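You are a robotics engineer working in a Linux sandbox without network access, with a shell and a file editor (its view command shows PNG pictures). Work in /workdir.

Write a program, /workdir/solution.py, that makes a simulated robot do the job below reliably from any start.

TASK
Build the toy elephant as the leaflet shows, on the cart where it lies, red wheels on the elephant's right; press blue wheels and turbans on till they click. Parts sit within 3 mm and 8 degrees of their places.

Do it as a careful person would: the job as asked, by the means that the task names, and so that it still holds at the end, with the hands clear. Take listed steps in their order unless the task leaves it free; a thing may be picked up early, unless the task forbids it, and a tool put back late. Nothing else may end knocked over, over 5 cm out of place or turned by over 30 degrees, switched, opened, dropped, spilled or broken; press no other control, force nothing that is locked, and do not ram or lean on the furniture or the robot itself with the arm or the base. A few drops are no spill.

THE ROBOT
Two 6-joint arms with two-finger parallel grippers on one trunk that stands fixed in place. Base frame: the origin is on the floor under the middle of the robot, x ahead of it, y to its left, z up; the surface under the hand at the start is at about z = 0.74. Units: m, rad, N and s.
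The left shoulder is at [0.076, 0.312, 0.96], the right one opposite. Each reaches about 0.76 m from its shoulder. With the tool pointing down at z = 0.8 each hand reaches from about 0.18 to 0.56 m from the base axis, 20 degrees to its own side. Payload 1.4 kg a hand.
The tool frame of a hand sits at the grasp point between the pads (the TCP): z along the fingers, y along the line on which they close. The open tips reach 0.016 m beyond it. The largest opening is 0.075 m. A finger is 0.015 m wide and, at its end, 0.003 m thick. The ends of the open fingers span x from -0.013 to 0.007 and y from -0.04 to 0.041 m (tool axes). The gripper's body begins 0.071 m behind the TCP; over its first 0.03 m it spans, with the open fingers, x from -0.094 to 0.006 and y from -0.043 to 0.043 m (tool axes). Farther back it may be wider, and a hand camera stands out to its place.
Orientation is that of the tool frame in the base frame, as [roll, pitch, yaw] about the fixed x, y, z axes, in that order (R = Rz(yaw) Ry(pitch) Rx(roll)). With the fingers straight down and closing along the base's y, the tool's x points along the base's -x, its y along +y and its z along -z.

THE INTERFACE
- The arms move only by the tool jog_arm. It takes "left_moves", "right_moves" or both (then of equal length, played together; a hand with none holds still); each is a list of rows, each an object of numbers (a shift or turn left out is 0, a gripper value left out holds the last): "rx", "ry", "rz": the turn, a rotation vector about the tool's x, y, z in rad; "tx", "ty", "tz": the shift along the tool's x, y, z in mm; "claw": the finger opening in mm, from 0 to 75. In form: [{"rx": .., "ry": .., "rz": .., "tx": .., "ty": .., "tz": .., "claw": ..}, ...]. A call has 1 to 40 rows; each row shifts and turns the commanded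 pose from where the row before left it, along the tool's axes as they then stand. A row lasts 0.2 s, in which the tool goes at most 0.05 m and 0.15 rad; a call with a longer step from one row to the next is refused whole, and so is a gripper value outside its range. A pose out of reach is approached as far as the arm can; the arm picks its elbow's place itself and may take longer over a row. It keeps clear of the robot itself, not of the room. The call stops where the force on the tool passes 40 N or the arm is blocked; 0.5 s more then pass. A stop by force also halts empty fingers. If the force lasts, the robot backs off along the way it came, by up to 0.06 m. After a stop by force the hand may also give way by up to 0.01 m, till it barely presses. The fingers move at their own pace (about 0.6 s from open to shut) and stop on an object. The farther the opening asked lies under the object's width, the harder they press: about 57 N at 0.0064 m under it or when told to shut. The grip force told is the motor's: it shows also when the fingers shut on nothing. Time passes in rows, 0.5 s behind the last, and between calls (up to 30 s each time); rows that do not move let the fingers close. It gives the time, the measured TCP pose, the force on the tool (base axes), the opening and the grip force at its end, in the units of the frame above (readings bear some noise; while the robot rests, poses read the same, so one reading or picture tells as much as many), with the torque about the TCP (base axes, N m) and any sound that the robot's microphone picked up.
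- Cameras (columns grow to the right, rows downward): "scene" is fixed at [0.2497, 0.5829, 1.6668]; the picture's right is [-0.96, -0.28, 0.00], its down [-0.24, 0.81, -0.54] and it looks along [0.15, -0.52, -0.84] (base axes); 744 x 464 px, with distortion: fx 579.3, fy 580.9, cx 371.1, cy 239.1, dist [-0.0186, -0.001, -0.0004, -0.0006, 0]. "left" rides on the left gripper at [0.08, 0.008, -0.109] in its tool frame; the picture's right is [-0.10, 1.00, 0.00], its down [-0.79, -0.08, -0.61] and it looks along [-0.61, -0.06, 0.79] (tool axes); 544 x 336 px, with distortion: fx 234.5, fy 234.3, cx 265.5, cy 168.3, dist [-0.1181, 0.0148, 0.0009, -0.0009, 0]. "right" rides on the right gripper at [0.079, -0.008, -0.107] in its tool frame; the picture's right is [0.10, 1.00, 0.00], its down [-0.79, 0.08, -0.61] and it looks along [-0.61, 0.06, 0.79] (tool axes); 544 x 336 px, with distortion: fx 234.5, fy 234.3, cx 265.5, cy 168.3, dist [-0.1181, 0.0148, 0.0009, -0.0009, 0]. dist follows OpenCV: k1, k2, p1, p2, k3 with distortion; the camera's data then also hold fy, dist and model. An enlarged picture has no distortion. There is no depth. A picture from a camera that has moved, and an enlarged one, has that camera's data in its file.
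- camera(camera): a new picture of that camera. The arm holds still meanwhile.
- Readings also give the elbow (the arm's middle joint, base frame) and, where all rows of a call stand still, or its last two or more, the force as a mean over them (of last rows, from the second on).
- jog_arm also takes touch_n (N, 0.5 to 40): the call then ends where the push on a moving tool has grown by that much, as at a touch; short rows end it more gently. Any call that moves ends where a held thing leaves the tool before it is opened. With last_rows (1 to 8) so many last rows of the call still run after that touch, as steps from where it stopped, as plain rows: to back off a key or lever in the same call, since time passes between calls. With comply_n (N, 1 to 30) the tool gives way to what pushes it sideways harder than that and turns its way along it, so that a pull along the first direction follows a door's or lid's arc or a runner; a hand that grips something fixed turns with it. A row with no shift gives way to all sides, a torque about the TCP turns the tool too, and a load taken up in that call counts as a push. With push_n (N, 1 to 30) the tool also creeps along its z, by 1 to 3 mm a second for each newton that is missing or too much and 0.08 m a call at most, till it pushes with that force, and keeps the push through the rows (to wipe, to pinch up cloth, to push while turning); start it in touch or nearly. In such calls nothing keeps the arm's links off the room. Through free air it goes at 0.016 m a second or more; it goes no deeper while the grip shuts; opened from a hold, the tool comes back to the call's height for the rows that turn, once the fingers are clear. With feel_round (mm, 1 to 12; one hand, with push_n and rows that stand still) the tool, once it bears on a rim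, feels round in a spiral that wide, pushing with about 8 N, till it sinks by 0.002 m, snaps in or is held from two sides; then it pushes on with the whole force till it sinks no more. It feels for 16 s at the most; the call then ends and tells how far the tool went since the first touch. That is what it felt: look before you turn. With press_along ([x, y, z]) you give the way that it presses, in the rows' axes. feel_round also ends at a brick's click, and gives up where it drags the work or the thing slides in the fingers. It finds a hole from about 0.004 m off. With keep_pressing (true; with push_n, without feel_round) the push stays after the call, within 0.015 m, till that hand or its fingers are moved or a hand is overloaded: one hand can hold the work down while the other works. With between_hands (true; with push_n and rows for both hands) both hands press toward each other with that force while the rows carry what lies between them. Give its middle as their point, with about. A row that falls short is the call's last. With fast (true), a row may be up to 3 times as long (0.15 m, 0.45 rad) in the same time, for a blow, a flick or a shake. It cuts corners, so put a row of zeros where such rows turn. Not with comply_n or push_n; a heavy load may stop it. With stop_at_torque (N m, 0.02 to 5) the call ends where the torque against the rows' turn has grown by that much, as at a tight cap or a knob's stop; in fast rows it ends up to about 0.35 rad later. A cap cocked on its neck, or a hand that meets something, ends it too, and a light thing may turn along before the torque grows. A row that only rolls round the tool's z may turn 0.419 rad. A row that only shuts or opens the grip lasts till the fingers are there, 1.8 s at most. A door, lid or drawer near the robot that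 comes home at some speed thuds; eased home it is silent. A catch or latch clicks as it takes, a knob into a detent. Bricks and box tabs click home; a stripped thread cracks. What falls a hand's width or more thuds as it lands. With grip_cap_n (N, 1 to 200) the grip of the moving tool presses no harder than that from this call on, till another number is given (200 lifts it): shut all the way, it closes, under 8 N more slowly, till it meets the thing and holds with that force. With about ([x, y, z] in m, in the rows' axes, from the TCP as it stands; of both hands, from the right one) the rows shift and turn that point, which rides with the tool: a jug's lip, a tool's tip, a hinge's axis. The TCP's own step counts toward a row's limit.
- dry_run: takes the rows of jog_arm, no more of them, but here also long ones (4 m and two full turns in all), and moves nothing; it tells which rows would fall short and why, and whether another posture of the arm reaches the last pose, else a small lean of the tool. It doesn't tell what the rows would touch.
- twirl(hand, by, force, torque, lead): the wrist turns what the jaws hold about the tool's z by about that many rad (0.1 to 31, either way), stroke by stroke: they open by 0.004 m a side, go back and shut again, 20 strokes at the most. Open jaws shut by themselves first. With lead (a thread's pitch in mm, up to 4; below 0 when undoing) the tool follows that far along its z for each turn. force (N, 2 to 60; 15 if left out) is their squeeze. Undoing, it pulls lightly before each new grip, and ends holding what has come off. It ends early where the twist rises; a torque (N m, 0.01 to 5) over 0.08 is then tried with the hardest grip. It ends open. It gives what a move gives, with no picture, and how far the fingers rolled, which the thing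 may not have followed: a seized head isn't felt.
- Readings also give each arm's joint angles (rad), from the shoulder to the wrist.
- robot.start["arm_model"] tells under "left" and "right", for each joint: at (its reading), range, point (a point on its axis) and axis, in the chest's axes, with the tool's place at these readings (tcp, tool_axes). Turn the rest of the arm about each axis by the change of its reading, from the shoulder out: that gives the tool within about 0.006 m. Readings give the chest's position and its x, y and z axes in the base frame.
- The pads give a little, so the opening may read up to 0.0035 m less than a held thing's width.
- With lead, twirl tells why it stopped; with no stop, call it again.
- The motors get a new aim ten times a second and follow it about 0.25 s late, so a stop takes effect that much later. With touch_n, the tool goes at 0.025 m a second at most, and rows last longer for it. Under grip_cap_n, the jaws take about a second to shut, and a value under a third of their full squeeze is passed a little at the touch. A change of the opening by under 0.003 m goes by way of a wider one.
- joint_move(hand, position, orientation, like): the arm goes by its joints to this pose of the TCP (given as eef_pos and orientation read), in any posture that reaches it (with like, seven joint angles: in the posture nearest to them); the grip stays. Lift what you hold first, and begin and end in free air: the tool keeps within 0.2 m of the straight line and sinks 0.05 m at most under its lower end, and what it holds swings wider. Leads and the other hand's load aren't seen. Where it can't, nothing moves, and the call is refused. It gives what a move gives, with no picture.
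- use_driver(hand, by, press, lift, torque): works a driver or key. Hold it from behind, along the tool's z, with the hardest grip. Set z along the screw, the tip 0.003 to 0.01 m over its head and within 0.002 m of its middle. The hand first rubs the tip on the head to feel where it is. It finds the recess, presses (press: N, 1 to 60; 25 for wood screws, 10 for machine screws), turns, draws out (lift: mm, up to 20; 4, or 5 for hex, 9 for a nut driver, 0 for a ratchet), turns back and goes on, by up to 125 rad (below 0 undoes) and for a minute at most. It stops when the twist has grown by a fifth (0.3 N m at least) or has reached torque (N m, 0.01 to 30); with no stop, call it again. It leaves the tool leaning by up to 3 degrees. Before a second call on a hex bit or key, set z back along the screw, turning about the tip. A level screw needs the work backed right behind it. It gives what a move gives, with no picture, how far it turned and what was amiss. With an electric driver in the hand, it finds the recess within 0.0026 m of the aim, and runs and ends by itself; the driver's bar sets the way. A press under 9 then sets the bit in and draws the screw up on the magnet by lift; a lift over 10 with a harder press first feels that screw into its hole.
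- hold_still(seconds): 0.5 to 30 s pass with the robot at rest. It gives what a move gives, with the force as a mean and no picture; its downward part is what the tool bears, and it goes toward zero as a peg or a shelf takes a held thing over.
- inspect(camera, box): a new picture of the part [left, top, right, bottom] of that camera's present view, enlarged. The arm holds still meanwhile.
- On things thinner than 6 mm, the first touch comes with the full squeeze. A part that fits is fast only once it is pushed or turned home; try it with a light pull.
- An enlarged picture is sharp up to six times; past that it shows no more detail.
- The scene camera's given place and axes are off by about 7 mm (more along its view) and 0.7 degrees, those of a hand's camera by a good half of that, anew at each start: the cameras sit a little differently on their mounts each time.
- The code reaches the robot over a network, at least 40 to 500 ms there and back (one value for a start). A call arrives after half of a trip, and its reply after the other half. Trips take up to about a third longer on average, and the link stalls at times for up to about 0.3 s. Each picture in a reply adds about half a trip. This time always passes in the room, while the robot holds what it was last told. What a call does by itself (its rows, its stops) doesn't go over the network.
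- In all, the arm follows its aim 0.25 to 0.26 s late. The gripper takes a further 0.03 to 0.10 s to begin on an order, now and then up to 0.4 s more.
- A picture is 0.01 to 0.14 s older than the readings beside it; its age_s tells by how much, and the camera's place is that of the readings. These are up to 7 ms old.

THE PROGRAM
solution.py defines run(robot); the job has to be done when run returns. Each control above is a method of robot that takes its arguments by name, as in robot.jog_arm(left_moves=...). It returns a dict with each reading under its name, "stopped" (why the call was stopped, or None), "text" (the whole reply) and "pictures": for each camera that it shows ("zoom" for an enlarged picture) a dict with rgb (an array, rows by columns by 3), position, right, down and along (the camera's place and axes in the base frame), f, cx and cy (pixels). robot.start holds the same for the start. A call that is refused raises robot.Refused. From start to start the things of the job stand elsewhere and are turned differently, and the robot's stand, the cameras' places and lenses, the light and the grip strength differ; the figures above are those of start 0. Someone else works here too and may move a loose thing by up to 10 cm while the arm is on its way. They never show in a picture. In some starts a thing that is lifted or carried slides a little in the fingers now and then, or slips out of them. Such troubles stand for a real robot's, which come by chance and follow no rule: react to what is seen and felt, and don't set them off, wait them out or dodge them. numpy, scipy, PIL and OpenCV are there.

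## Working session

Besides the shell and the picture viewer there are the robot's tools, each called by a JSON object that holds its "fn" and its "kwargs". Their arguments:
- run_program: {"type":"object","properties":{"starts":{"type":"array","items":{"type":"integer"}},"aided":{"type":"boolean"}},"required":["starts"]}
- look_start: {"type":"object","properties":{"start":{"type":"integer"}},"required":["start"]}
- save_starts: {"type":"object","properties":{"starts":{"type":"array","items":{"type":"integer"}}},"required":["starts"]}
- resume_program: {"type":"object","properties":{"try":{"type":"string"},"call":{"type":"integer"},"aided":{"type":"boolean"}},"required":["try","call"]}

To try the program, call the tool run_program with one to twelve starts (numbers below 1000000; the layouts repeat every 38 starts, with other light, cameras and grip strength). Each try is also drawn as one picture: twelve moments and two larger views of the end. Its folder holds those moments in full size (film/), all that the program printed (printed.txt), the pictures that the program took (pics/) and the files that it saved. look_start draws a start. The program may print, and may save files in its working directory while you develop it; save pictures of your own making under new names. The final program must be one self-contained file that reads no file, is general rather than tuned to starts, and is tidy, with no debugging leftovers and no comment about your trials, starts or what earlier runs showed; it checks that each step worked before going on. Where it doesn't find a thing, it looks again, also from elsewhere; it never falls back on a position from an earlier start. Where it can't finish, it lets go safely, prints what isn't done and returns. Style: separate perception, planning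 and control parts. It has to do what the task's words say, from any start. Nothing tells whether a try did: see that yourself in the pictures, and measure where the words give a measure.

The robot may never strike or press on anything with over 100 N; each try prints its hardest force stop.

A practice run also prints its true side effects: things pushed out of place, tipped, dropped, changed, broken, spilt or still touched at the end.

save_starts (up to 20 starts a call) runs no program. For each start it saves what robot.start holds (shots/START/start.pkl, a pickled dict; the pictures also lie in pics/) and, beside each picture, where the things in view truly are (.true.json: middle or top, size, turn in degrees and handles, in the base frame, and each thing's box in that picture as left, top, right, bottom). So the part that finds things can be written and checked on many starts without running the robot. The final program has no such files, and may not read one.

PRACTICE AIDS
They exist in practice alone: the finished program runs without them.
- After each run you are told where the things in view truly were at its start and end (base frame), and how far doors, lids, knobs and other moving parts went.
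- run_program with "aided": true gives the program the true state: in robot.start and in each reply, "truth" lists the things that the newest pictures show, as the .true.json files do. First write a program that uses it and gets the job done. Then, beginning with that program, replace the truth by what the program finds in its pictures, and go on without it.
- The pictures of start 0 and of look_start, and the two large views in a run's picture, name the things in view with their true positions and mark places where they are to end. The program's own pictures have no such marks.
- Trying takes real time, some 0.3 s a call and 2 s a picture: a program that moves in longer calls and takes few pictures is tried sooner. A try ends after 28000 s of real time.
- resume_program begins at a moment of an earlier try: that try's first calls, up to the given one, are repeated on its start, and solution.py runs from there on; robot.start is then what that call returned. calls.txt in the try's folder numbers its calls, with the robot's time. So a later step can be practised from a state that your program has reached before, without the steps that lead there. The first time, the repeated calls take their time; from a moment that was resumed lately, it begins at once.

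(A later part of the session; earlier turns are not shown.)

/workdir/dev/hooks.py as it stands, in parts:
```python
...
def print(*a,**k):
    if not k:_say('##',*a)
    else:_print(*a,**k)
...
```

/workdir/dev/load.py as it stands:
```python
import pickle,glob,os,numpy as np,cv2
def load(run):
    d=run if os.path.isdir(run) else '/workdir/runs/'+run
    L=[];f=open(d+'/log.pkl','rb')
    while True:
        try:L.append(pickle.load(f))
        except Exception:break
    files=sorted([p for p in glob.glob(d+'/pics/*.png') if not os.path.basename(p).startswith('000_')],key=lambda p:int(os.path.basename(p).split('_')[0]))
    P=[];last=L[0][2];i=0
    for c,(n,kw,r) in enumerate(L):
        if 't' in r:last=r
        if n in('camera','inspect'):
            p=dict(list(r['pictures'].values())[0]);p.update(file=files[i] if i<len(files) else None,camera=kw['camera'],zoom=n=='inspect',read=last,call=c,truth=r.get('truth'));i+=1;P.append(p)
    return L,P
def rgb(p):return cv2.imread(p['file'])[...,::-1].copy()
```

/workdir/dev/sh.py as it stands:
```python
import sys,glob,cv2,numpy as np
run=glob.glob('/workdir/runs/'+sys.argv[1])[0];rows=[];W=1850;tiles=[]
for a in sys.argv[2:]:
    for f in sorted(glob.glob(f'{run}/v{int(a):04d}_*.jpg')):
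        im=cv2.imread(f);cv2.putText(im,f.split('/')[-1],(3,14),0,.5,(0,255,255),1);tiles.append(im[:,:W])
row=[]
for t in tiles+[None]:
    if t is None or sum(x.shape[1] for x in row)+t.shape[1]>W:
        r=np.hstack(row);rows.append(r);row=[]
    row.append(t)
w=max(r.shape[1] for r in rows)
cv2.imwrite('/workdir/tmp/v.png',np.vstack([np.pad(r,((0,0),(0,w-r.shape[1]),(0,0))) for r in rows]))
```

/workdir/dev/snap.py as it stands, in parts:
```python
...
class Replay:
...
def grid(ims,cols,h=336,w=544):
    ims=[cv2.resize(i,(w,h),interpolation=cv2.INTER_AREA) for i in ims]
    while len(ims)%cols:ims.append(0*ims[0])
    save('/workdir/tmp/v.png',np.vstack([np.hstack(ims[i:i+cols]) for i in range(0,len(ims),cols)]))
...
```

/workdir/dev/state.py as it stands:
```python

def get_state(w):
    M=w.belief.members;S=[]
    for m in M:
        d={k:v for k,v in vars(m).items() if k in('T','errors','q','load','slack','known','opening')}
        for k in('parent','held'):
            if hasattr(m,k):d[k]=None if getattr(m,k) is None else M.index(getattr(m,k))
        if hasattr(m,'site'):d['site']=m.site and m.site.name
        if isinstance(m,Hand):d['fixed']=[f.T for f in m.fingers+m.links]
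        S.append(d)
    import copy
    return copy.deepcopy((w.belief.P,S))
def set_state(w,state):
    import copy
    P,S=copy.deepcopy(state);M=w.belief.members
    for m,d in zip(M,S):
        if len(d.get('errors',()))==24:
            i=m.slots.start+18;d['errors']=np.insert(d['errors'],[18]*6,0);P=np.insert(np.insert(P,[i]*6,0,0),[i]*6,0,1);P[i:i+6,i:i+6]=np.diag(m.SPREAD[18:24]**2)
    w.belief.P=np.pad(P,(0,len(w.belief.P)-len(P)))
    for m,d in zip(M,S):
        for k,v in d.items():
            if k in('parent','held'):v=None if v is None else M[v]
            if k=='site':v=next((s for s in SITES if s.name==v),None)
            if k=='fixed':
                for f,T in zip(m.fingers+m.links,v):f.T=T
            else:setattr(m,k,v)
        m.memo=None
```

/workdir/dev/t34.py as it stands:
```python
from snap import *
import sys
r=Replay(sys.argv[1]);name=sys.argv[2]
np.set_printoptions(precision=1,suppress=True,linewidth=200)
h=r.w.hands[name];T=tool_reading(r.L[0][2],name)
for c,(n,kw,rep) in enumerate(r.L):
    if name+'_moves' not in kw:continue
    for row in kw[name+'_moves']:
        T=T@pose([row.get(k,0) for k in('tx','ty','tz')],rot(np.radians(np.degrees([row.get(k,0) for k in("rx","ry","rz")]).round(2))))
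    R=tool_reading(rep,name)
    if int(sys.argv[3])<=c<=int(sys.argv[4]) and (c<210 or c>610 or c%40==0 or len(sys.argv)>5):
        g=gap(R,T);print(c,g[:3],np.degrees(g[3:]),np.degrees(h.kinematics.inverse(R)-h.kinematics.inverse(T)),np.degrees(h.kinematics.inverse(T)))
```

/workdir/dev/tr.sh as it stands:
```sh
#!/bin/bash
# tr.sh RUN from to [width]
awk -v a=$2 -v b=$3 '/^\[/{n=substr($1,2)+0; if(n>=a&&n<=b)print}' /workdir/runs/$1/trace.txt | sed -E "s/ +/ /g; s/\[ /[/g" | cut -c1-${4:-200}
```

```bash
cd /workdir/dev && cat calls.py | head -20; python calls.py 025_start13 right 271 279; python t34.py 025_start13 right 262 266 all; cd ..; python dev/sh.py 025_start13 253 275
```

```text
from load import *
import sys
np.set_printoptions(precision=1,suppress=True,linewidth=200)
L,P=load(sys.argv[1]);h=sys.argv[2]
for c in range(int(sys.argv[3]),int(sys.argv[4])+1):
    n,kw,r=L[c]
    if n=='jog_arm' and h+'_moves' in kw:
        rows=kw[h+'_moves']
        print(c,len(rows),np.array([sum(x.get(k,0) for x in rows) for k in('tx','ty','tz')]),np.array(r[h+'_eef_pos'])*1e3,np.degrees(r[h+'_joint angles'] if h+'_joint angles' in r else r[h+'_joints'])[[0,1,3,4,5,6]],r[h+'_contact_force'],r[h+'_gripper_width'],[ (t['centre'],t.get('yaw'),t.get('tilt')) for t in r.get('truth') or [] if len(sys.argv)>5 and sys.argv[5] in t['name']])
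272 8 [-29.2 -18.2 -16.8] [379.4 -66.8 795.5] [ 54.9  35.4 119.9   0.3 129.7 -37.9] [0.1, 1.1, 1.4] 0.0462 []
273 34 [  82.9 -106.2    0.1] [ 310.7 -193.1  816.7] [ 31.8  18.2 123.5  48.5 118.3 104. ] [0.4, -0.2, 0.4] 0.0462 []
276 19 [ 6.  10.1 16.8] [ 320.  -195.2  799.6] [ 26.3  18.1 127.1  38.8 111.8  97.2] [-0.5, -0.4, 0.2] 0.0462 []
277 3 [-43.  -39.1  -5.3] [ 295.6 -240.5  820.8] [ 24.8  13.7 129.1  49.1 119.6 103.4] [-0.9, -0.3, 0.0] 0.0462 []
278 2 [-38.8 -39.2  -7. ] [ 266.1 -275.8  852.1] [ 24.9  10.  129.4  63.4 125.9 113.4] [0.5, 0.9, -0.6] 0.0462 []
262 [ -1.4 -18.8  -9.8] [-3.9  0.9 -1.5] [-0.6  0.1  0.9  2.7  1.6 -0.5] [ 57.5  37.9 121.7 -29.7 109.3 -45.4]
263 [ -1.8 -25.9 -12.1] [-5.3  1.  -1.9] [-0.8 -0.2  1.5  3.4  2.2 -0.8] [ 57.8  38.3 120.8 -30.  108.8 -45.1]
264 [ -0.1 -45.  -22.4] [-9.2  1.6 -4.3] [-1.4 -0.   2.   6.4  4.4 -1. ] [ 58.5  38.1 120.  -32.6 106.6 -44.9]
265 [  2.4 -64.7 -34.4] [-13.2   2.2  -6.7] [-2.1  0.2  2.8  9.   6.8 -1.3] [ 59.3  37.9 119.  -35.1 104.4 -44.7]
266 [  5.4 -94.3 -50.8] [-19.7   2.9 -10.2] [-3.   0.4  3.7 13.8 10.5 -1.9] [ 60.1  37.8 118.  -37.3 102.1 -44.6]
```

View /workdir/tmp/v.png

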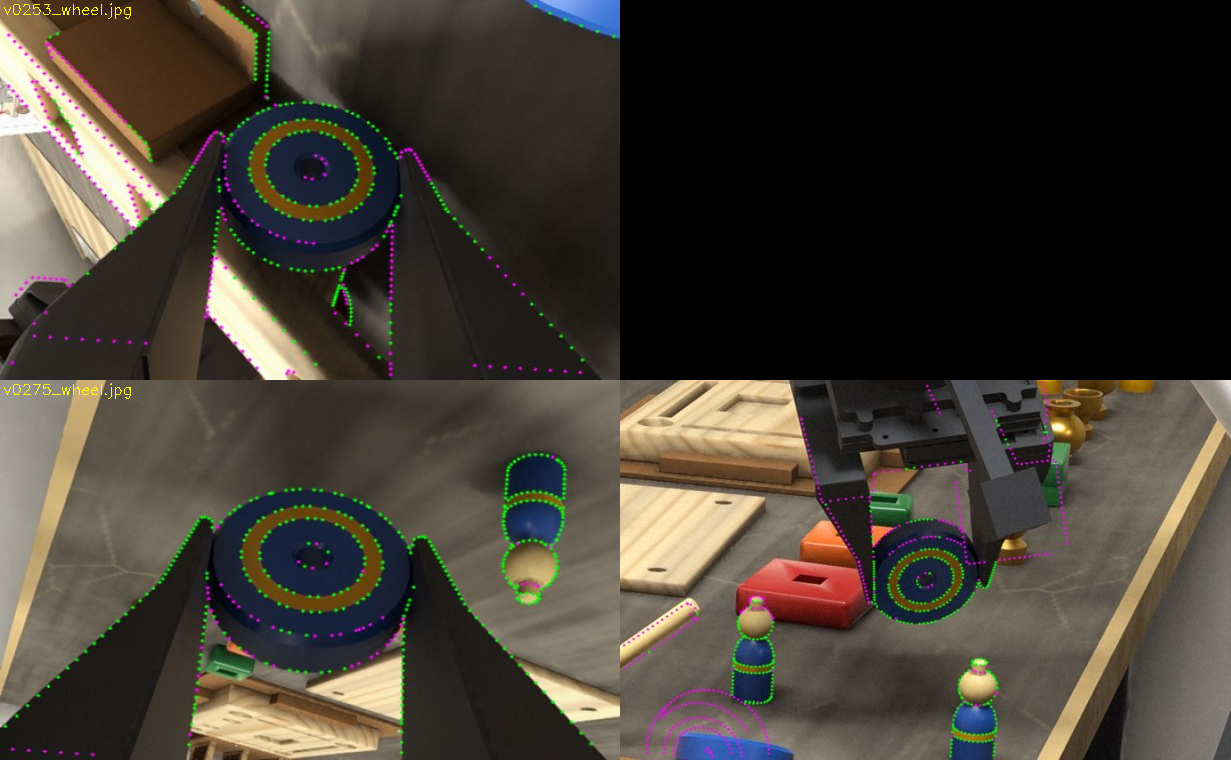

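```bash
cd /workdir && cat runs/*/trace.txt | grep -A1 "heard: snap" | grep -o "lean -> None [0-9.]*\|stir ->\|feed ->\|settle ->" | sort | uniq -c; dev/tr.sh 025_start5 225 290 200 | grep -v "settle ->" | head -30; echo; dev/tr.sh 025_start9 0 350 200 | grep -i "saddle" | tail
```

```text
      3 feed ->
    110 lean -> None 4.0
[230] follow -> rider True r0.85x100 s0.88x104 / r0.83x99 s0.87x99 err[7.3 5.2 0.1] sd[0.17, 0.28, 0.33] inhand[-1.4 0.1 24. ][0.008, -0.001, -1.0] w16.8
[230] bring <rider 0.0 to [399.1 -296.1 740.5]>
[233] follow -> rider True r0.83x99 s0.86x97 / r0.84x99 s0.85x97 err[8.8 3. -0.4] sd[0.23, 0.54, 0.42] inhand[-1.4 0.1 24.1][0.009, -0.001, -1.0] w16.8
[233] set_down <right c0.0 z[-0.0, 0.01, -1.0] x[0. 1. 0.] at[399. -294.9 764.5] o36> .
[241] follow -> rider True r0.86x102 s0.88x124 / r0.83x100 s0.85x124 err[8.9 3.9 0.2] sd[0.17, 0.24, 0.07]
[241] ADVANCE rear blue wheel t=344 real=502 cpu=57
[244] follow -> guard True r0.72x44 s0.85x116 / r0.73x42 s0.84x116 err[7.8 3.5 0.2] sd[0.14, 0.18, 0.09]
[244] next_carry rear blue wheel <left c0.5 z[0.0, -0.54, -0.84] x[-1. -0. -0.] at[518.1 88.6 780.2] o0> .
[244] next_carry -> <turban 4.1 to [424.8 -183.7 740.5]>
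[244] take turban <right c1.5 z[0.19, 0.74, -0.64] x[-0.2 -0.6 -0.8] at[508. -17.7 757.3] o39>
[244] route -> right [0. 0. 0.] [5.8 22.2 -19.3]
[249] follow -> turban True r0.02x160 r0.01x91 / r0.86x160 r0.83x89 err[6.9 3. 0.8] sd[0.14, 0.47, 0.16]
[249] ## Setback at the rear blue wheel: the turban isn't where it was
[252] route -> right [-6.1 -22.2 19.3] [-0. -0. -0.]
[254] follow -> axle False err[5.9 4.3 0.6] sd[0.6, 1.0, 0.6]
[255] view -> left True [-166. -60. 174.3]
[257] follow -> axle True s0.92x160 l0.80x16 / s0.93x160 l0.80x16 err[5.9 4.1 0.3] sd[0.14, 0.17, 0.2]
[257] inspect -> front axle 0.26 [-0.5 -0.3 -0.3] [0.3 0. -0. ]
[259] follow -> axle True s0.90x160 l0.74x41 / s0.90x160 l0.70x44 err[6.1 5.3 0.7] sd[0.15, 0.14, 0.16]
[259] inspect -> rear axle 0.20 [-0.1 0.2 -0.1] [0.2 -0. -0.6]
[260] follow -> wheel True l0.67x97 / l0.72x122 err[4.4 4.9 2. ] sd[0.66, 0.16, 0.7]
[262] view -> right True [-147.4 54.3 159.4]
[264] follow -> wheel True r0.87x69 r0.84x35 / r0.88x59 r0.84x31 err[6.4 4.1 0.4] sd[0.26, 0.19, 0.26]
[264] inspect -> front blue wheel 0.10 [0.2 0.2 -0. ] [-0.2 -0. 0. ]
[264] ADVANCE rear blue wheel t=392 real=559 cpu=66
[265] next_carry rear blue wheel <left c0.5 z[0.0, -0.54, -0.84] x[-1. -0. -0.] at[518.1 88.7 780.1] o0> .
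[265] next_carry -> <wheel 1.8 to rear blue wheel>
[265] take wheel <right c0.3 z[-0.0, 0.57, -0.82] x[0. -0.8 -0.6] at[405.3 -126.7 776.5] o65>
[270] follow -> wheel True r0.89x160 s0.54x64 r0.92x160 / r0.90x160 s0.55x67 r0.91x160 err[7.4 4.2 -0.1] sd[0.11, 0.14, 0.05]
[275] follow -> wheel True r0.87x160 s0.54x67 / r0.86x160 s0.54x65 err[7.6 4.2 -0.1] sd[0.13, 0.18, 0.05]

[9] find -> saddle True scene [0.1 5.7 -0.1] [514.1 163.7 759.9] up1.00
[172] follow -> saddle False s0.07x160 / s0.15x160 err[-1.4 -59.8 -0.1] sd[0.07, 0.07, 0.08]
[179] find -> saddle True scene [-222. -576.6 -0.5] [296. -360.6 759.5] up-0.00
[348] ADVANCE saddle t=590 real=753 cpu=79
[350] next_carry saddle None .
[350] ## Setback at the saddle: no way to do it was found
```

```bash
cd /workdir && dev/tr.sh 025_start9 169 181 200; cd dev; python - <<'EOF'
from snap import *
ims=[]
r=Replay('025_start9')
for c in (170,172,175,177,178,179):
    if c in r.P:ims.append(rgb(r.P[c]));print(c,r.P[c]['camera'],r.P[c]['zoom'])
ims=ims[-4:]
r=Replay('025_start5')
ims+=[rgb(r.P[249]),rgb(r.P[max(k for k in r.P if r.P[k]['camera']=='right' and not r.P[k]['zoom'])])]
grid(ims,3,400,640)
EOF
```

```text
[170] follow -> guard True l0.80x97 s0.54x19 / l0.80x98 s0.51x19 err[1.4 -0.8 -0.2] sd[0.17, 0.18, 0.07]
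[170] ADVANCE front blue wheel t=295 real=360 cpu=32
[172] follow -> saddle False s0.07x160 / s0.15x160 err[-1.4 -59.8 -0.1] sd[0.07, 0.07, 0.08]
[174] follow -> rider True l0.83x96 s0.72x57 / l0.86x95 s0.74x59 err[0.7 -2.2 -0.3] sd[0.16, 0.14, 0.1]
[176] follow -> guard True l0.82x115 s0.80x75 / l0.83x115 s0.78x76 err[0.6 -2.1 -0.3] sd[0.16, 0.13, 0.11]
[179] find -> saddle True scene [-222. -576.6 -0.5] [296. -360.6 759.5] up-0.00
[179] next_carry front blue wheel <left c0.5 z[0.0, -0.54, -0.84] x[-1. -0. -0.] at[304.1 131.6 780. ] o0> .
[179] next_carry -> <wheel 1.8 to front blue wheel>
[179] take wheel <right c0.5 z[0.0, 0.66, -0.75] x[-0. -0.8 -0.7] at[349.1 -80.9 772.7] o65>
170 scene True
172 scene True
175 left True
178 scene False
179 scene True
```

View /workdir/tmp/v.png

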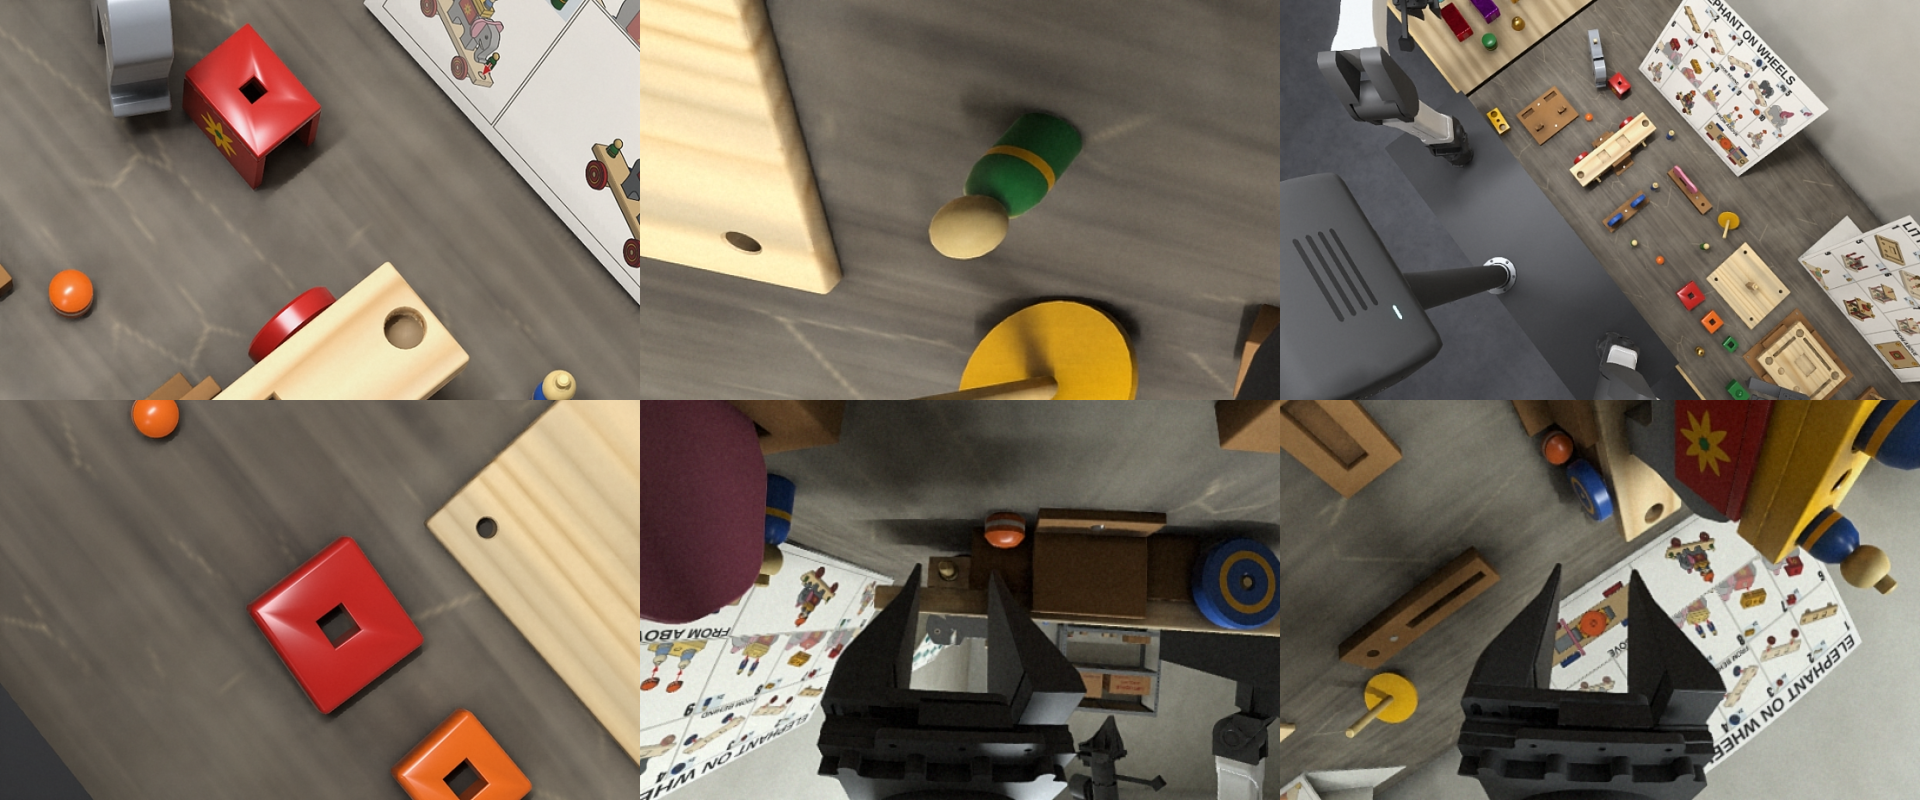

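```bash
cd /workdir && f(){ echo "== $1"; dev/tr.sh $1 $2 $3 215 | sed -E 's/ sd\[[^]]*\]//' | grep -v "settle ->"; }; f 025_start0 674 696; f 025_start2 438 447; f 025_start2 750 757;  f 025_start2 815 833; f 025_start8 652 668; f 025_start8 738 751; f 025_start16 800 816
```

```text
== 025_start0
[675] follow -> turban True r0.76x160 l0.84x160 s0.87x151 / r0.77x160 l0.84x160 s0.87x152 err[0.4 0.7 0.6]
[675] inspect -> front turban 0.16 [-0.4 0.3 0.3] [0.9 1. -0. ]
[675] ADVANCE parasol t=1086 real=1410 cpu=145
[676] next_carry parasol None .
[676] next_carry -> <parasol 6.8 to parasol>
[676] take parasol <right c1.5 z[0.34, -0.76, -0.55] x[0.8 -0.1 0.6] at[433.2 -235. 799.1] o26>
[680] follow -> parasol True r0.83x102 r0.77x75 / r0.86x101 r0.78x75 err[1. 0.7 1. ]
[685] follow -> parasol True r0.83x95 / r0.84x95 err[0.8 0.8 1.1]
[689] follow -> parasol False r0.50x48 / r0.48x47 err[1.5 1.5 1. ] inhand[25.2 0. 12.4][-1.0, -0.0, 0.001] w6.7
[689] view -> left False [-51.5 486.3 256.7]
[689] view -> left False [-51.5 486.3 256.7]
[689] ## Setback at the parasol: the parasol isn't seen in the hand
[691] put_back right
[692] follow -> parasol False r0.48x49 / r0.51x48 / r0.35x47 err[1.5 1.3 0.7] inhand[25.2 0. 12.4][-1.0, -0.0, 0.001] w6.7
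[692] view -> left False [-51.3 487.1 256.8]
[692] view -> left False [-51.3 487.1 256.8]
== 025_start2
[441] follow -> rider True l0.72x98 / l0.74x100 err[-4.8 -0.7 0.1]
[447] ## Setback at the rear rider: the hand doesn't get to its pose
== 025_start2
[750] follow -> guard True r0.80x120 s0.81x65 / r0.80x121 s0.86x60 err[-4.9 -1.1 0. ]
[757] follow -> guard True r0.72x98 s0.85x67 / r0.72x97 s0.91x66 err[-5. -0.5 1. ] inhand[9.9 -0.1 23.7][-0.761, 0.007, -0.649] w16.6
[757] bring <guard 3.1 to front guard>
[757] ## Setback at the front guard: the guard sits badly in the hand
== 025_start2
[817] follow -> guard True r0.51x57 / r0.66x58 err[-5.1 -0.6 0.5]
[822] follow -> guard True r0.69x56 / r0.89x41 err[-5.5 0.2 0.2] inhand[-9.1 0.2 29. ][0.414, -0.004, -0.91] w16.3
[822] bring <guard 1.5 to front guard>
[822] route -> right [17. -17. 0.] [15. -8.7 -38.3]
[826] follow -> guard True r0.83x38 / r0.81x41 err[-6.7 -0.8 -0.3] inhand[-9. 0.3 28.8][0.415, -0.006, -0.91] w16.3
[826] insert <right c0.6 z[0.36, -0.21, -0.91] x[0.8 -0.5 0.4] at[311.2 80.9 813.9] o36> front guard
[827] view -> left True [-52.9 298.4 196.3]
[829] follow -> guard True r0.80x38 l0.21x29 / r0.81x41 l0.19x27 / l0.67x27 r0.50x58 err[-5.3 -0.8 0.7] inhand[-5.8 0.3 30.1][0.324, -0.008, -0.946] w16.3
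[833] follow -> guard False r0.81x42 l0.15x29 / r0.49x57 l0.45x28 / r0.78x36 l0.18x28 / l0.48x29 r0.50x52 err[-4.8 -1. -0.2] inhand[-5.8 0.3 30.1][0.324, -0.008, -0.946] w16.3
[833] view -> left False [-52.8 298.3 170.6]
[833] view -> left False [-52.8 298.3 170.6]
[833] ## Setback at the front guard: the guard isn't seen in the hand
== 025_start8
[655] follow -> guard True l0.86x45 s0.82x60 l0.43x10 / l0.83x43 s0.84x57 l0.39x12 err[-1.6 -0.3 -0.2]
[659] follow -> guard True l0.73x47 s0.76x43 / l0.77x45 s0.81x42 err[-1.6 -0.1 -0.2]
[663] follow -> guard True l0.76x43 s0.88x43 / l0.82x38 s0.89x42 err[-1.2 0.3 0.1] inhand[-8.8 -0. 27.8][0.51, -0.004, -0.86] w16.7
[663] bring <guard 3.1 to front guard>
[664] route -> left [17. 17. 0.] [0. 54. -0.]
[668] follow -> guard False l0.53x40 / l0.10x73 err[-1. 0.1 0.4] inhand[-8.8 -0. 27.8][0.51, -0.004, -0.86] w16.7
[668] view -> right False [-115. -568.1 272.8]
[668] view -> right False [-115. -568.1 272.8]
[668] ## Setback at the front guard: the guard isn't seen in the hand
== 025_start8
[739] follow -> guard True s0.59x33 / s0.60x32 err[-1.2 0.2 0.3] inhand[0. -0. 28.1][-0.001, 0.0, -1.0] w16.5
[739] insert <left c2.4 z[-0.0, -0.0, -1.0] x[0.9 0.5 -0. ] at[267.7 130. 811.6] o36> front guard
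[740] view -> right True [-52.1 -297.8 196.2]
[741] follow -> guard False r0.49x35 / r0.50x33 err[-1. 0.1 0.5] inhand[0. -0. 28.1][-0.001, 0.0, -1.0] w16.5
[742] view -> right True [44.4 -254. 257.2]
[743] follow -> guard True r0.72x7 / r0.83x8 err[-1.6 -0.4 -0.3] inhand[-0.3 -0. 28.9][-0.021, 0.001, -1.0] w16.5
[747] follow -> guard False l0.54x36 r0.56x22 / l0.54x37 r0.52x19 err[-1.9 -0.5 -0.9] inhand[-0.3 -0. 28.9][-0.021, 0.001, -1.0] w16.5
[748] view -> right True [44.2 -253.6 257.2]
[751] follow -> guard False l0.53x34 r0.54x23 r0.35x9 / l0.53x35 r0.58x23 r0.33x9 err[-2. -0.6 -0.9] inhand[-0.3 -0. 28.9][-0.021, 0.001, -1.0] w16.5
[751] view -> right False [44.3 -253.5 257.2]
[751] ## Setback at the front guard: the guard isn't seen in the hand
== 025_start16
[802] follow -> guard True r0.59x43 l0.64x26 s0.73x37 / r0.61x43 l0.68x25 s0.75x36 err[2.7 0. -0.9] inhand[0.4 0.1 30.6][0.009, -0.003, -1.0] w16.1
[811] follow -> guard False r0.40x23 l0.12x25 s0.36x36 / r0.50x29 l0.12x20 s0.37x27 / l0.14x27 r0.35x22 s0.33x36 / s0.39x36 r0.30x17 l0.17x26 err[3. 0.9 0.8] inhand[0.4 0.1 30.6][0.009, -0.003, 
[812] view -> left True [-42.6 240.2 141.7]
[816] follow -> guard False l0.54x39 r0.43x28 s0.42x36 l0.57x13 / l0.53x35 r0.42x27 s0.38x32 l0.63x13 / r0.49x31 l0.54x39 s0.42x34 l0.41x13 / s0.44x36 l0.51x39 r0.49x30 l0.42x13 err[2.8 0.4 0.3]
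[816] view -> left False [-42.4 240.7 142.2]
[816] ## Setback at the front guard: the guard isn't seen in the hand
```

```bash
cd /workdir && wc -l src/*
```

```text
   188 src/a_geometry.py
   219 src/b_solids.py
   239 src/c_shapes.py
   280 src/d_vision.py
   244 src/e_belief.py
   332 src/f_world.py
   515 src/g_plan.py
   150 src/h_control.py
   146 src/i_lookout.py
   302 src/j_fitter.py
   144 src/k_builder.py
  2759 total
```

```bash
cd /workdir && cat src/k_builder.py
```

```text
# ======================================================================
# The job
# ======================================================================

MOST_SETBACKS, MOST_CARRIES = 8, 14


class Builder:
    """Takes the leaflet's steps in order, and makes sure of each before the next."""

    def __init__(self, robot):
        self.world = World(robot)
        self.planner, self.drive = Planner(self.world), Drive(robot, self.world)
        self.mover = Mover(self.world, self.planner, self.drive)
        self.lookout = Lookout(self.world, self.planner, self.mover)
        self.fitter = Fitter(self.world, self.planner, self.drive, self.mover, self.lookout)
        self.setbacks, self.carries = Counter(), Counter()
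        self.shunned = {site: [] for site in SITES}

    def misfit(self, site):
        """How far a site's part is from its place, as a share of what is allowed."""
        part = self.world.part_at(site)
        if part is None:
            return np.inf
        goal = part.kind.nearest(self.world.goal(site), part.pose)
        return max(norm(part.centre - apply(goal, part.kind.centre)) / 3, norm(gap(part.pose, goal)[3:]) / (8 * DEG))

    def is_done(self, site):
        return self.misfit(site) < min(0.75 + 0.08 * self.setbacks[site], 1)

    def undone(self):
        return [site for site in SITES if not self.is_done(site)]

    def build(self):
        """Works till a review finds every part in its place."""
        surveyed = shaken = False
        while True:
            site = next(iter(self.undone()), None)
            try:
                if not surveyed:
                    self.lookout.survey()
                    surveyed = True
                if site and not shaken:
                    self.advance(site)
                    continue
                self.stand_back()
                self.review()
                shaken = False
                if not self.undone():
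                    return
            except Setback as setback:
                print(f"Setback at the {site.name if site else 'review'}: {setback}")
                self.setbacks[site] += 1
                if self.setbacks[site] > MOST_SETBACKS:
                    raise
                if site and not shaken and self.fitter.taken:
                    self.shunned[site].append(self.fitter.taken)
                shaken = True

    def stand_back(self):
        self.fitter.free_hands()
        for hand in self.world.hands.values():
            self.mover.park(hand)

    def give_up(self):
        for _ in range(3):
            with suppress(Setback):
                return self.stand_back()
        for hand in self.world.hands.values():
            with suppress(Setback):
                if hand.held:
                    self.fitter.abandon(hand)
                self.mover.park(hand)

    def review(self):
        """Looks whether the fitted parts still sit where they did."""
        for site in SITES:
            if self.world.part_at(site):
                self.inspect(site)

    def inspect(self, site):
        """Looks at a fitted part till it is seen in its place, or thrice out of it."""
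        part = self.world.part_at(site)
        before, sightings = part.T, []
        for pictures in self.lookout.views(part):
            part.put(before, variances(*site.play), part.parent)
            if self.world.follow(part, pictures, (SLIGHTLY, DISPLACED)):
                if self.misfit(site) < 0.5 or (sightings and self.is_done(site)) or len(sightings) == 2:
                    return
                sightings.append(part.T)
        if sightings:
            part.T = sightings[-1]
        else:
            self.world.lose(part)

    def advance(self, site):
        """Makes the next carry or push that a site calls for."""
        world, fitter, part = self.world, self.fitter, self.world.part_at(site)
        self.carries[site] += 1
        fitter.taken = None
        if self.carries[site] > MOST_CARRIES:
            raise Setback("it takes too many carries")
        if part and site.kind is not AXLE:
            world.unfit(part)
        self.lookout.refresh()
        backing = self.planner.backing(site.base or site) if site.kind in (AXLE, WHEEL) else None
        if site.kind in (AXLE, WHEEL) and backing is None:
            raise Setback("the axle is out of reach")
        if not world.part_at(site):
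            self.carry(site, backing)
        if part := world.part_at(site):
            if site.kind is AXLE:
                fitter.back(backing, part)
            if backing:
                fitter.withdraw(backing.hand)
            self.inspect(site)
            if not self.is_done(site):
                raise Setback("it doesn't sit in its place")

    def carry(self, site, backing):
        transfer, fitter = self.planner.next_carry(site, backing, self.shunned[site]), self.fitter
        if transfer is None:
            raise Setback("no way to do it was found")
        fitter.take(transfer.part, transfer.take)
        stance = fitter.bring(transfer)
        if transfer.place.site is None:
            fitter.set_down(stance, transfer.place)
        elif site.kind is WHEEL:
            fitter.back(backing, self.world.part_at(site.base))
            fitter.insert(stance, site, backing)
        else:
            fitter.insert(stance, site)


def run(robot):
    builder = Builder(robot)
    try:
        builder.build()
        print("The elephant is built.")
    except Setback as setback:
        builder.give_up()
        print(f"Stopped, since {setback}. Not done: {', '.join(site.name for site in builder.undone())}.")
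```

```bash
cd /workdir && cat src/j_fitter.py
```

```text
# ======================================================================
# Control: taking, fitting and pressing one part
# ======================================================================

IN_GRIP = variances((0.6, 0.25, 0.6), (0.8, 1.5, 0.8))
SLIPPED = variances((4, 0.3, 4), (1, 10, 1))
DISPLACED = variances(3, 5)
SQUEEZE = 7


class Fitter:
    """Handles one part at a time; `taken` is the stance of the last grip, and `gripped` how the part then sat."""

    def __init__(self, world, planner, drive, mover, lookout):
        self.world, self.planner, self.drive, self.mover, self.lookout = world, planner, drive, mover, lookout
        self.taken = self.gripped = None

    def take(self, part, stance):
        """Grips a part and lifts it."""
        world, drive, hand, planned = self.world, self.drive, stance.hand, part.pose

        def tool():
            return part.kind.nearest(part.pose, planned) @ inv(planned) @ stance.tool

        self.mover.make_room(hand, [stance.tool, shifted(stance.tool, stance.lead_out)])
        self.mover.travel(hand, shifted(stance.tool, stance.lead_out), stance.opening)
        hand.engaged = stance
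        for shares in ((1, 0.55), ()):
            if pictures := self.lookout.close_ups(part):
                pictures += [hand.camera.shoot()] if shares else []
                part.known = world.follow(part, pictures, (0.2 * ON_TABLE, 25 * ON_TABLE))
            if not part.known or apart(tool(), stance.tool) > 3.5:
                raise Setback(f"the {part.kind.name} isn't where it was")
            for share in shares:
                drive.settle(hand, shifted(tool(), share * stance.lead_out), 1.2, loose=unit(stance.lead_out))
            drive.settle(hand, tool(), 0.9)
        drive.grip(hand, stance.grip.width - SQUEEZE, 4 if stance.askew else 200)
        self.taken = stance
        if not self.holds(hand, 8 if stance.askew else 2):
            raise Setback(f"the fingers don't close on the {part.kind.name} as they should")
        part.hand_to(hand, IN_GRIP)
        part.T = inv(stance.grip.T) if stance.askew else self.centred(part, stance.grip)
        hand.held, self.gripped = part, part.T
        self.lift(stance)
        if stance.askew:
            drive.grip(hand, stance.grip.width - SQUEEZE)
        self.check_held(hand)
        hand.engaged, self.gripped = None, part.T

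    def lift(self, stance):
        """Lifts the gripped part, pulling a little harder while it is wedged in its rack."""
        hand, start, lead = stance.hand, stance.hand.pose, stance.lead_in
        for share, further in pairwise((0, 1, 1.7, 2.5)):
            self.drive.slide(hand, shifted(start, share * lead), shifted(start, further * lead), 3)
            if gap(hand.pose, start)[:3] @ unit(lead) > norm(lead) - 7:
                return
        name = hand.held.kind.name
        self.let_go(stance)
        raise Setback(f"the {name} is stuck")

    @staticmethod
    def centred(part, grip):
        """A part's pose in the hand once the fingers have pushed it to their middle."""
        due = part.kind.nearest(inv(grip.T), part.T)
        return shifted(part.T, (apply(due, part.kind.centre) - apply(part.T, part.kind.centre)) * Y)

    def holds(self, hand, excess=2):
        return -4.5 < hand.opening - self.taken.grip.width < excess

    def check_held(self, hand, point=None, radius=None):
        part = hand.held
        if not self.holds(hand):
            raise Setback(f"the {part.kind.name} has slipped")
        if not self.find_held(part, (0.1 * IN_GRIP, SLIPPED), point, radius):
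            raise Setback(f"the {part.kind.name} isn't seen in the hand")

    def find_held(self, part, strays, point=None, radius=None):
        return any(self.world.follow(part, pictures, strays, [self.gripped])
                   for pictures in self.lookout.views(part, point, radius))

    def bring(self, transfer):
        """Carries the held part to its place's lead-in; the stance there, for the grip as it really is."""
        hand = transfer.take.hand
        stance = self.planner.amend(transfer)
        if stance is None:
            raise Setback(f"the {transfer.part.kind.name} sits badly in the hand")
        self.mover.make_room(hand, stance.tools())
        self.mover.travel(hand, shifted(stance.tool, stance.lead_in))
        hand.engaged = stance
        self.check_held(hand)
        return stance

    def let_go(self, stance, site=None):
        hand = stance.hand
        part, hand.held = hand.held, None
        with suppress(Setback):
            self.drive.relax(hand)
        if site:
            part.hand_to(self.world.part_at(site.base), variances(*site.play))
        else:
            part.hand_to(self.world.bench, ON_TABLE)
        part.site = site
        self.drive.grip(hand, stance.opening)

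    def withdraw(self, hand):
        """Draws a hand straight back from the work."""
        stance, hand.engaged = hand.engaged, None
        lead = stance.lead_in if hand.held else stance.lead_out
        left = np.clip(1 - gap(hand.pose, stance.tool)[:3] @ lead / (lead @ lead), 0, 1.2)
        self.drive.slide(hand, hand.pose, shifted(hand.pose, left * lead), 4)
        self.drive.arms[hand].learn(0.3)

    def free_hands(self):
        """Draws both hands back from the work, and sets down what they still hold."""
        for hand in self.world.hands.values():
            if hand.held and not self.holds(hand, np.inf):
                self.world.lose(hand.held)
                hand.held = None
        with suppress(Setback):
            self.drive.relax(*self.world.hands.values())
        for hand in self.world.hands.values():
            if hand.engaged and not hand.held:
                self.mover.open(hand, max(hand.engaged.opening, hand.opening + 5))
        for hand in self.world.hands.values():
            if hand.engaged:
                self.withdraw(hand)
        for hand in self.world.hands.values():
            if hand.held:
                self.put_back(hand)

    def put_back(self, hand):
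        """Sets the held part down somewhere free, or where it was taken if it isn't known how it sits."""
        part, stance = hand.held, self.taken
        seen = self.find_held(part, (IN_GRIP, SLIPPED, 6 * SLIPPED))
        transfer = self.planner.refuge(hand, stance.grip.width) if seen and self.holds(hand) else None
        if transfer:
            self.set_down(self.bring(transfer), transfer.place)
            return
        self.mover.travel(hand, shifted(stance.tool, stance.lead_in))
        hand.engaged = stance
        for height in np.arange(20, -1, -5):
            self.drive.slide(hand, hand.pose, shifted(stance.tool, height * Z), 2)
            if gap(hand.pose, stance.tool)[2] > height + 3:
                break
        self.let_go(stance)
        part.known = False
        self.withdraw(hand)

    def abandon(self, hand):
        """Lowers the held part as far as there is room under it, and lets go."""
        start, drop = hand.pose, self.planner.room_below(hand) * Z
        with suppress(Setback):
            self.drive.slide(hand, start, shifted(start, -drop), 3)
        self.let_go(self.taken)
        self.drive.slide(hand, hand.pose, shifted(start, 20 * Z))

    def set_down(self, stance, place):
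        """Sets the held part on the table, or in its rack."""
        world, drive, hand, part = self.world, self.drive, stance.hand, stance.hand.held
        T = part.kind.nearest(place.T, stance.tool @ part.T)
        tool = T @ inv(part.T)
        drive.settle(hand, shifted(tool, 14 * Z), 1.0, loose=Z)
        drive.slide(hand, shifted(tool, 14 * Z), shifted(tool, -1.5 * Z), 2)
        self.let_go(stance)
        part.put(inv(world.bench.pose) @ T, ON_TABLE, world.bench)
        self.withdraw(hand)
        part.known = world.follow(part, self.lookout.close_ups(part), (ON_TABLE, 25 * ON_TABLE))

    def insert(self, stance, site, backing=None):
        """Fits the held part to its site and lets go of it."""
        hand, insertion = stance.hand, Insertion(self.world, self.drive, stance, site)
        downward, mouth = insertion.way[2] < -0.9, insertion.mouth()
        for attempt in range(5):
            if downward and attempt % 2 == 0:
                self.lookout.view(self.world.other(hand), mouth, 33, 220, skip=attempt // 2,
                                  across=unit(hand.camera.pose[:3, 3] - mouth), bulk=10 + 0.6 * site.kind.radius)
                self.check_held(hand)
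            self.line_up(insertion)
            if insertion.feed(attempt) and (not site.clicks or insertion.press(backing, attempt)):
                break
            insertion.back_off()
        else:
            raise Setback(f"the {site.name} doesn't go home")
        if downward:
            insertion.straighten()
        self.let_go(stance, site)
        self.withdraw(hand)

    def line_up(self, insertion):
        """Brings the part just in front of its site, by what the cameras show."""
        site, hand = insertion.site, insertion.hand
        insertion.settle(site.depth + 9, 1.5)
        for _ in range(4):
            insertion.settle(site.depth + 4, 0.8)
            before = insertion.miss()
            self.world.part_at(site.base).loosen(SLIGHTLY)
            self.check_held(hand, (insertion.mouth() + hand.held.centre) / 2, site.kind.radius + 25)
            if norm(insertion.miss() - before) < 1:
                break
            hand.linkage.loosen()
        insertion.settle(site.depth + 2.5, 0.5)

    def back(self, stance, axle):
        """Pushes an axle home with the shut fingertips, and leaves them on its wheel."""
        world, drive, hand, way = self.world, self.drive, stance.hand, -unit(stance.lead_in)
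        self.mover.make_room(hand, stance.tools())
        self.mover.travel(hand, shifted(stance.tool, stance.lead_in), 0)
        hand.engaged = stance
        world.follow(axle, self.lookout.close_ups(axle) + [hand.camera.shoot()], (SLIGHTLY, DISPLACED))
        home = world.goal(axle.site)
        tool = shifted(stance.tool, gap(home, stance.tool @ inv(stance.grip.T))[:3])
        start = shifted(tool, (gap(axle.pose, home)[:3] @ way - 5) * way)
        drive.settle(hand, start, 0.8, loose=way)
        drive.slide(hand, start, shifted(tool, 0.5 * way), 2)
        drive.arms[hand].learn(0.3, way)
        drive.push({hand: (tool, 1.5 * way)})
        axle.put(AXLE.nearest(axle.site.T, axle.T), variances(*axle.site.play), world.cart)


class Insertion:
    """The last stretch of a held part's way into its site. Distances count back from where it is home."""

    def __init__(self, world, drive, stance, site):
        self.world, self.drive, self.stance, self.site = world, drive, stance, site
        self.hand, self.part, self.arm = stance.hand, stance.hand.held, drive.arms[stance.hand]
        self.way, self.clicks = world.goal(site)[:3, :3] @ site.way, drive.clicks

    def mouth(self):
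        return apply(self.world.goal(self.site), self.site.lead - self.site.depth * self.site.way)

    def tool(self, distance):
        goal = self.site.kind.nearest(self.world.goal(self.site), self.stance.tool @ self.part.T)
        return goal @ pose(-distance * self.site.way) @ inv(self.part.T)

    def miss(self):
        return apply(self.part.pose, self.site.lead) - apply(self.world.goal(self.site), self.site.lead)

    def distance(self):
        return -self.miss() @ self.way

    def clicked(self):
        return self.site.clicks and self.drive.clicks > self.clicks

    def settle(self, distance, tolerance):
        self.drive.settle(self.hand, self.tool(distance), tolerance, apply(self.part.T, self.site.lead), self.way)

    def feed(self, attempt):
        """Feeds the part in, and stirs it where it sticks; has it got as far as it goes without force?"""
        site, aimed, stuck = self.site, self.site.depth + 2.5, np.inf
        enough = site.short + (3.5 if site.clicks or site.short else 1.5)
        while self.distance() > enough and not self.clicked():
            ahead = max(aimed - (5.5 if aimed > site.depth - 5 else 12), site.short - 0.5)
            self.drive.slide(self.hand, self.tool(aimed), self.tool(ahead), 2)
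            aimed, reached = ahead, self.distance()
            if reached > max(enough, aimed + 2):
                self.stir(attempt)
                aimed = self.distance()
                if aimed > max(enough, min(reached, stuck) - 1):
                    return self.clicked() or aimed < (site.depth - 4.5 if site.clicks else min(3, site.depth / 2))
                stuck = aimed
            elif aimed > site.short + 3:
                self.arm.learn(0.3, self.way)
        return True

    def stir(self, attempt):
        """Leans lightly on the part while leading it round a small spiral."""
        tool, axes = self.tool(self.distance() - 1), pointing(self.way)
        angles = np.arange(1, 25) * np.pi / 4
        radii = (2.5 + 0.7 * attempt) * np.sin(angles / 6)
        targets = [self.hand.exact_joints(shifted(tool, r * axes @ rz(a) @ X)) for a, r in zip(angles, radii)]
        force = (1.5 + 0.5 * attempt) * self.way
        self.drive.play({self.hand: self.arm.rows(targets[:1], force) + self.arm.rows(targets[1:], force)})

    def back_off(self):
        self.drive.slide(self.hand, self.tool(self.distance()), self.tool(self.site.depth + 9), 3)
        self.arm.learn(0.3)

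    def lean(self, force, backing):
        pushes = {self.hand: (self.tool(self.distance()), force * self.way)}
        if backing:
            pushes[backing.hand] = (backing.tool, -(force + 1) * self.way)
        self.drive.push(pushes)

    def press(self, backing, attempt):
        """Presses harder and harder, against the other hand if that backs the work; has it clicked?"""
        if backing:
            backing.tool = backing.hand.pose
        for force in np.arange(4, 14 + 1.5 * attempt, 3):
            self.lean(force, backing)
            if self.clicked():
                break
        self.drive.relax(self.hand, *([backing.hand] if backing else []))
        return self.clicked()

    def straighten(self):
        """Leads the part to the middle of its play, and with it the seat, which turns easily on its peg."""
        for seat in (part for part in self.world.parts if part.kind is SEAT and part.site):
            if self.site.kind in (RIDER, TURBAN):
                seat.put(pose(seat.T[:3, 3], SEAT.nearest(seat.site.T, seat.T)[:3, :3]), SLIGHTLY, seat.parent)
        self.settle(self.distance(), 0.6)
```

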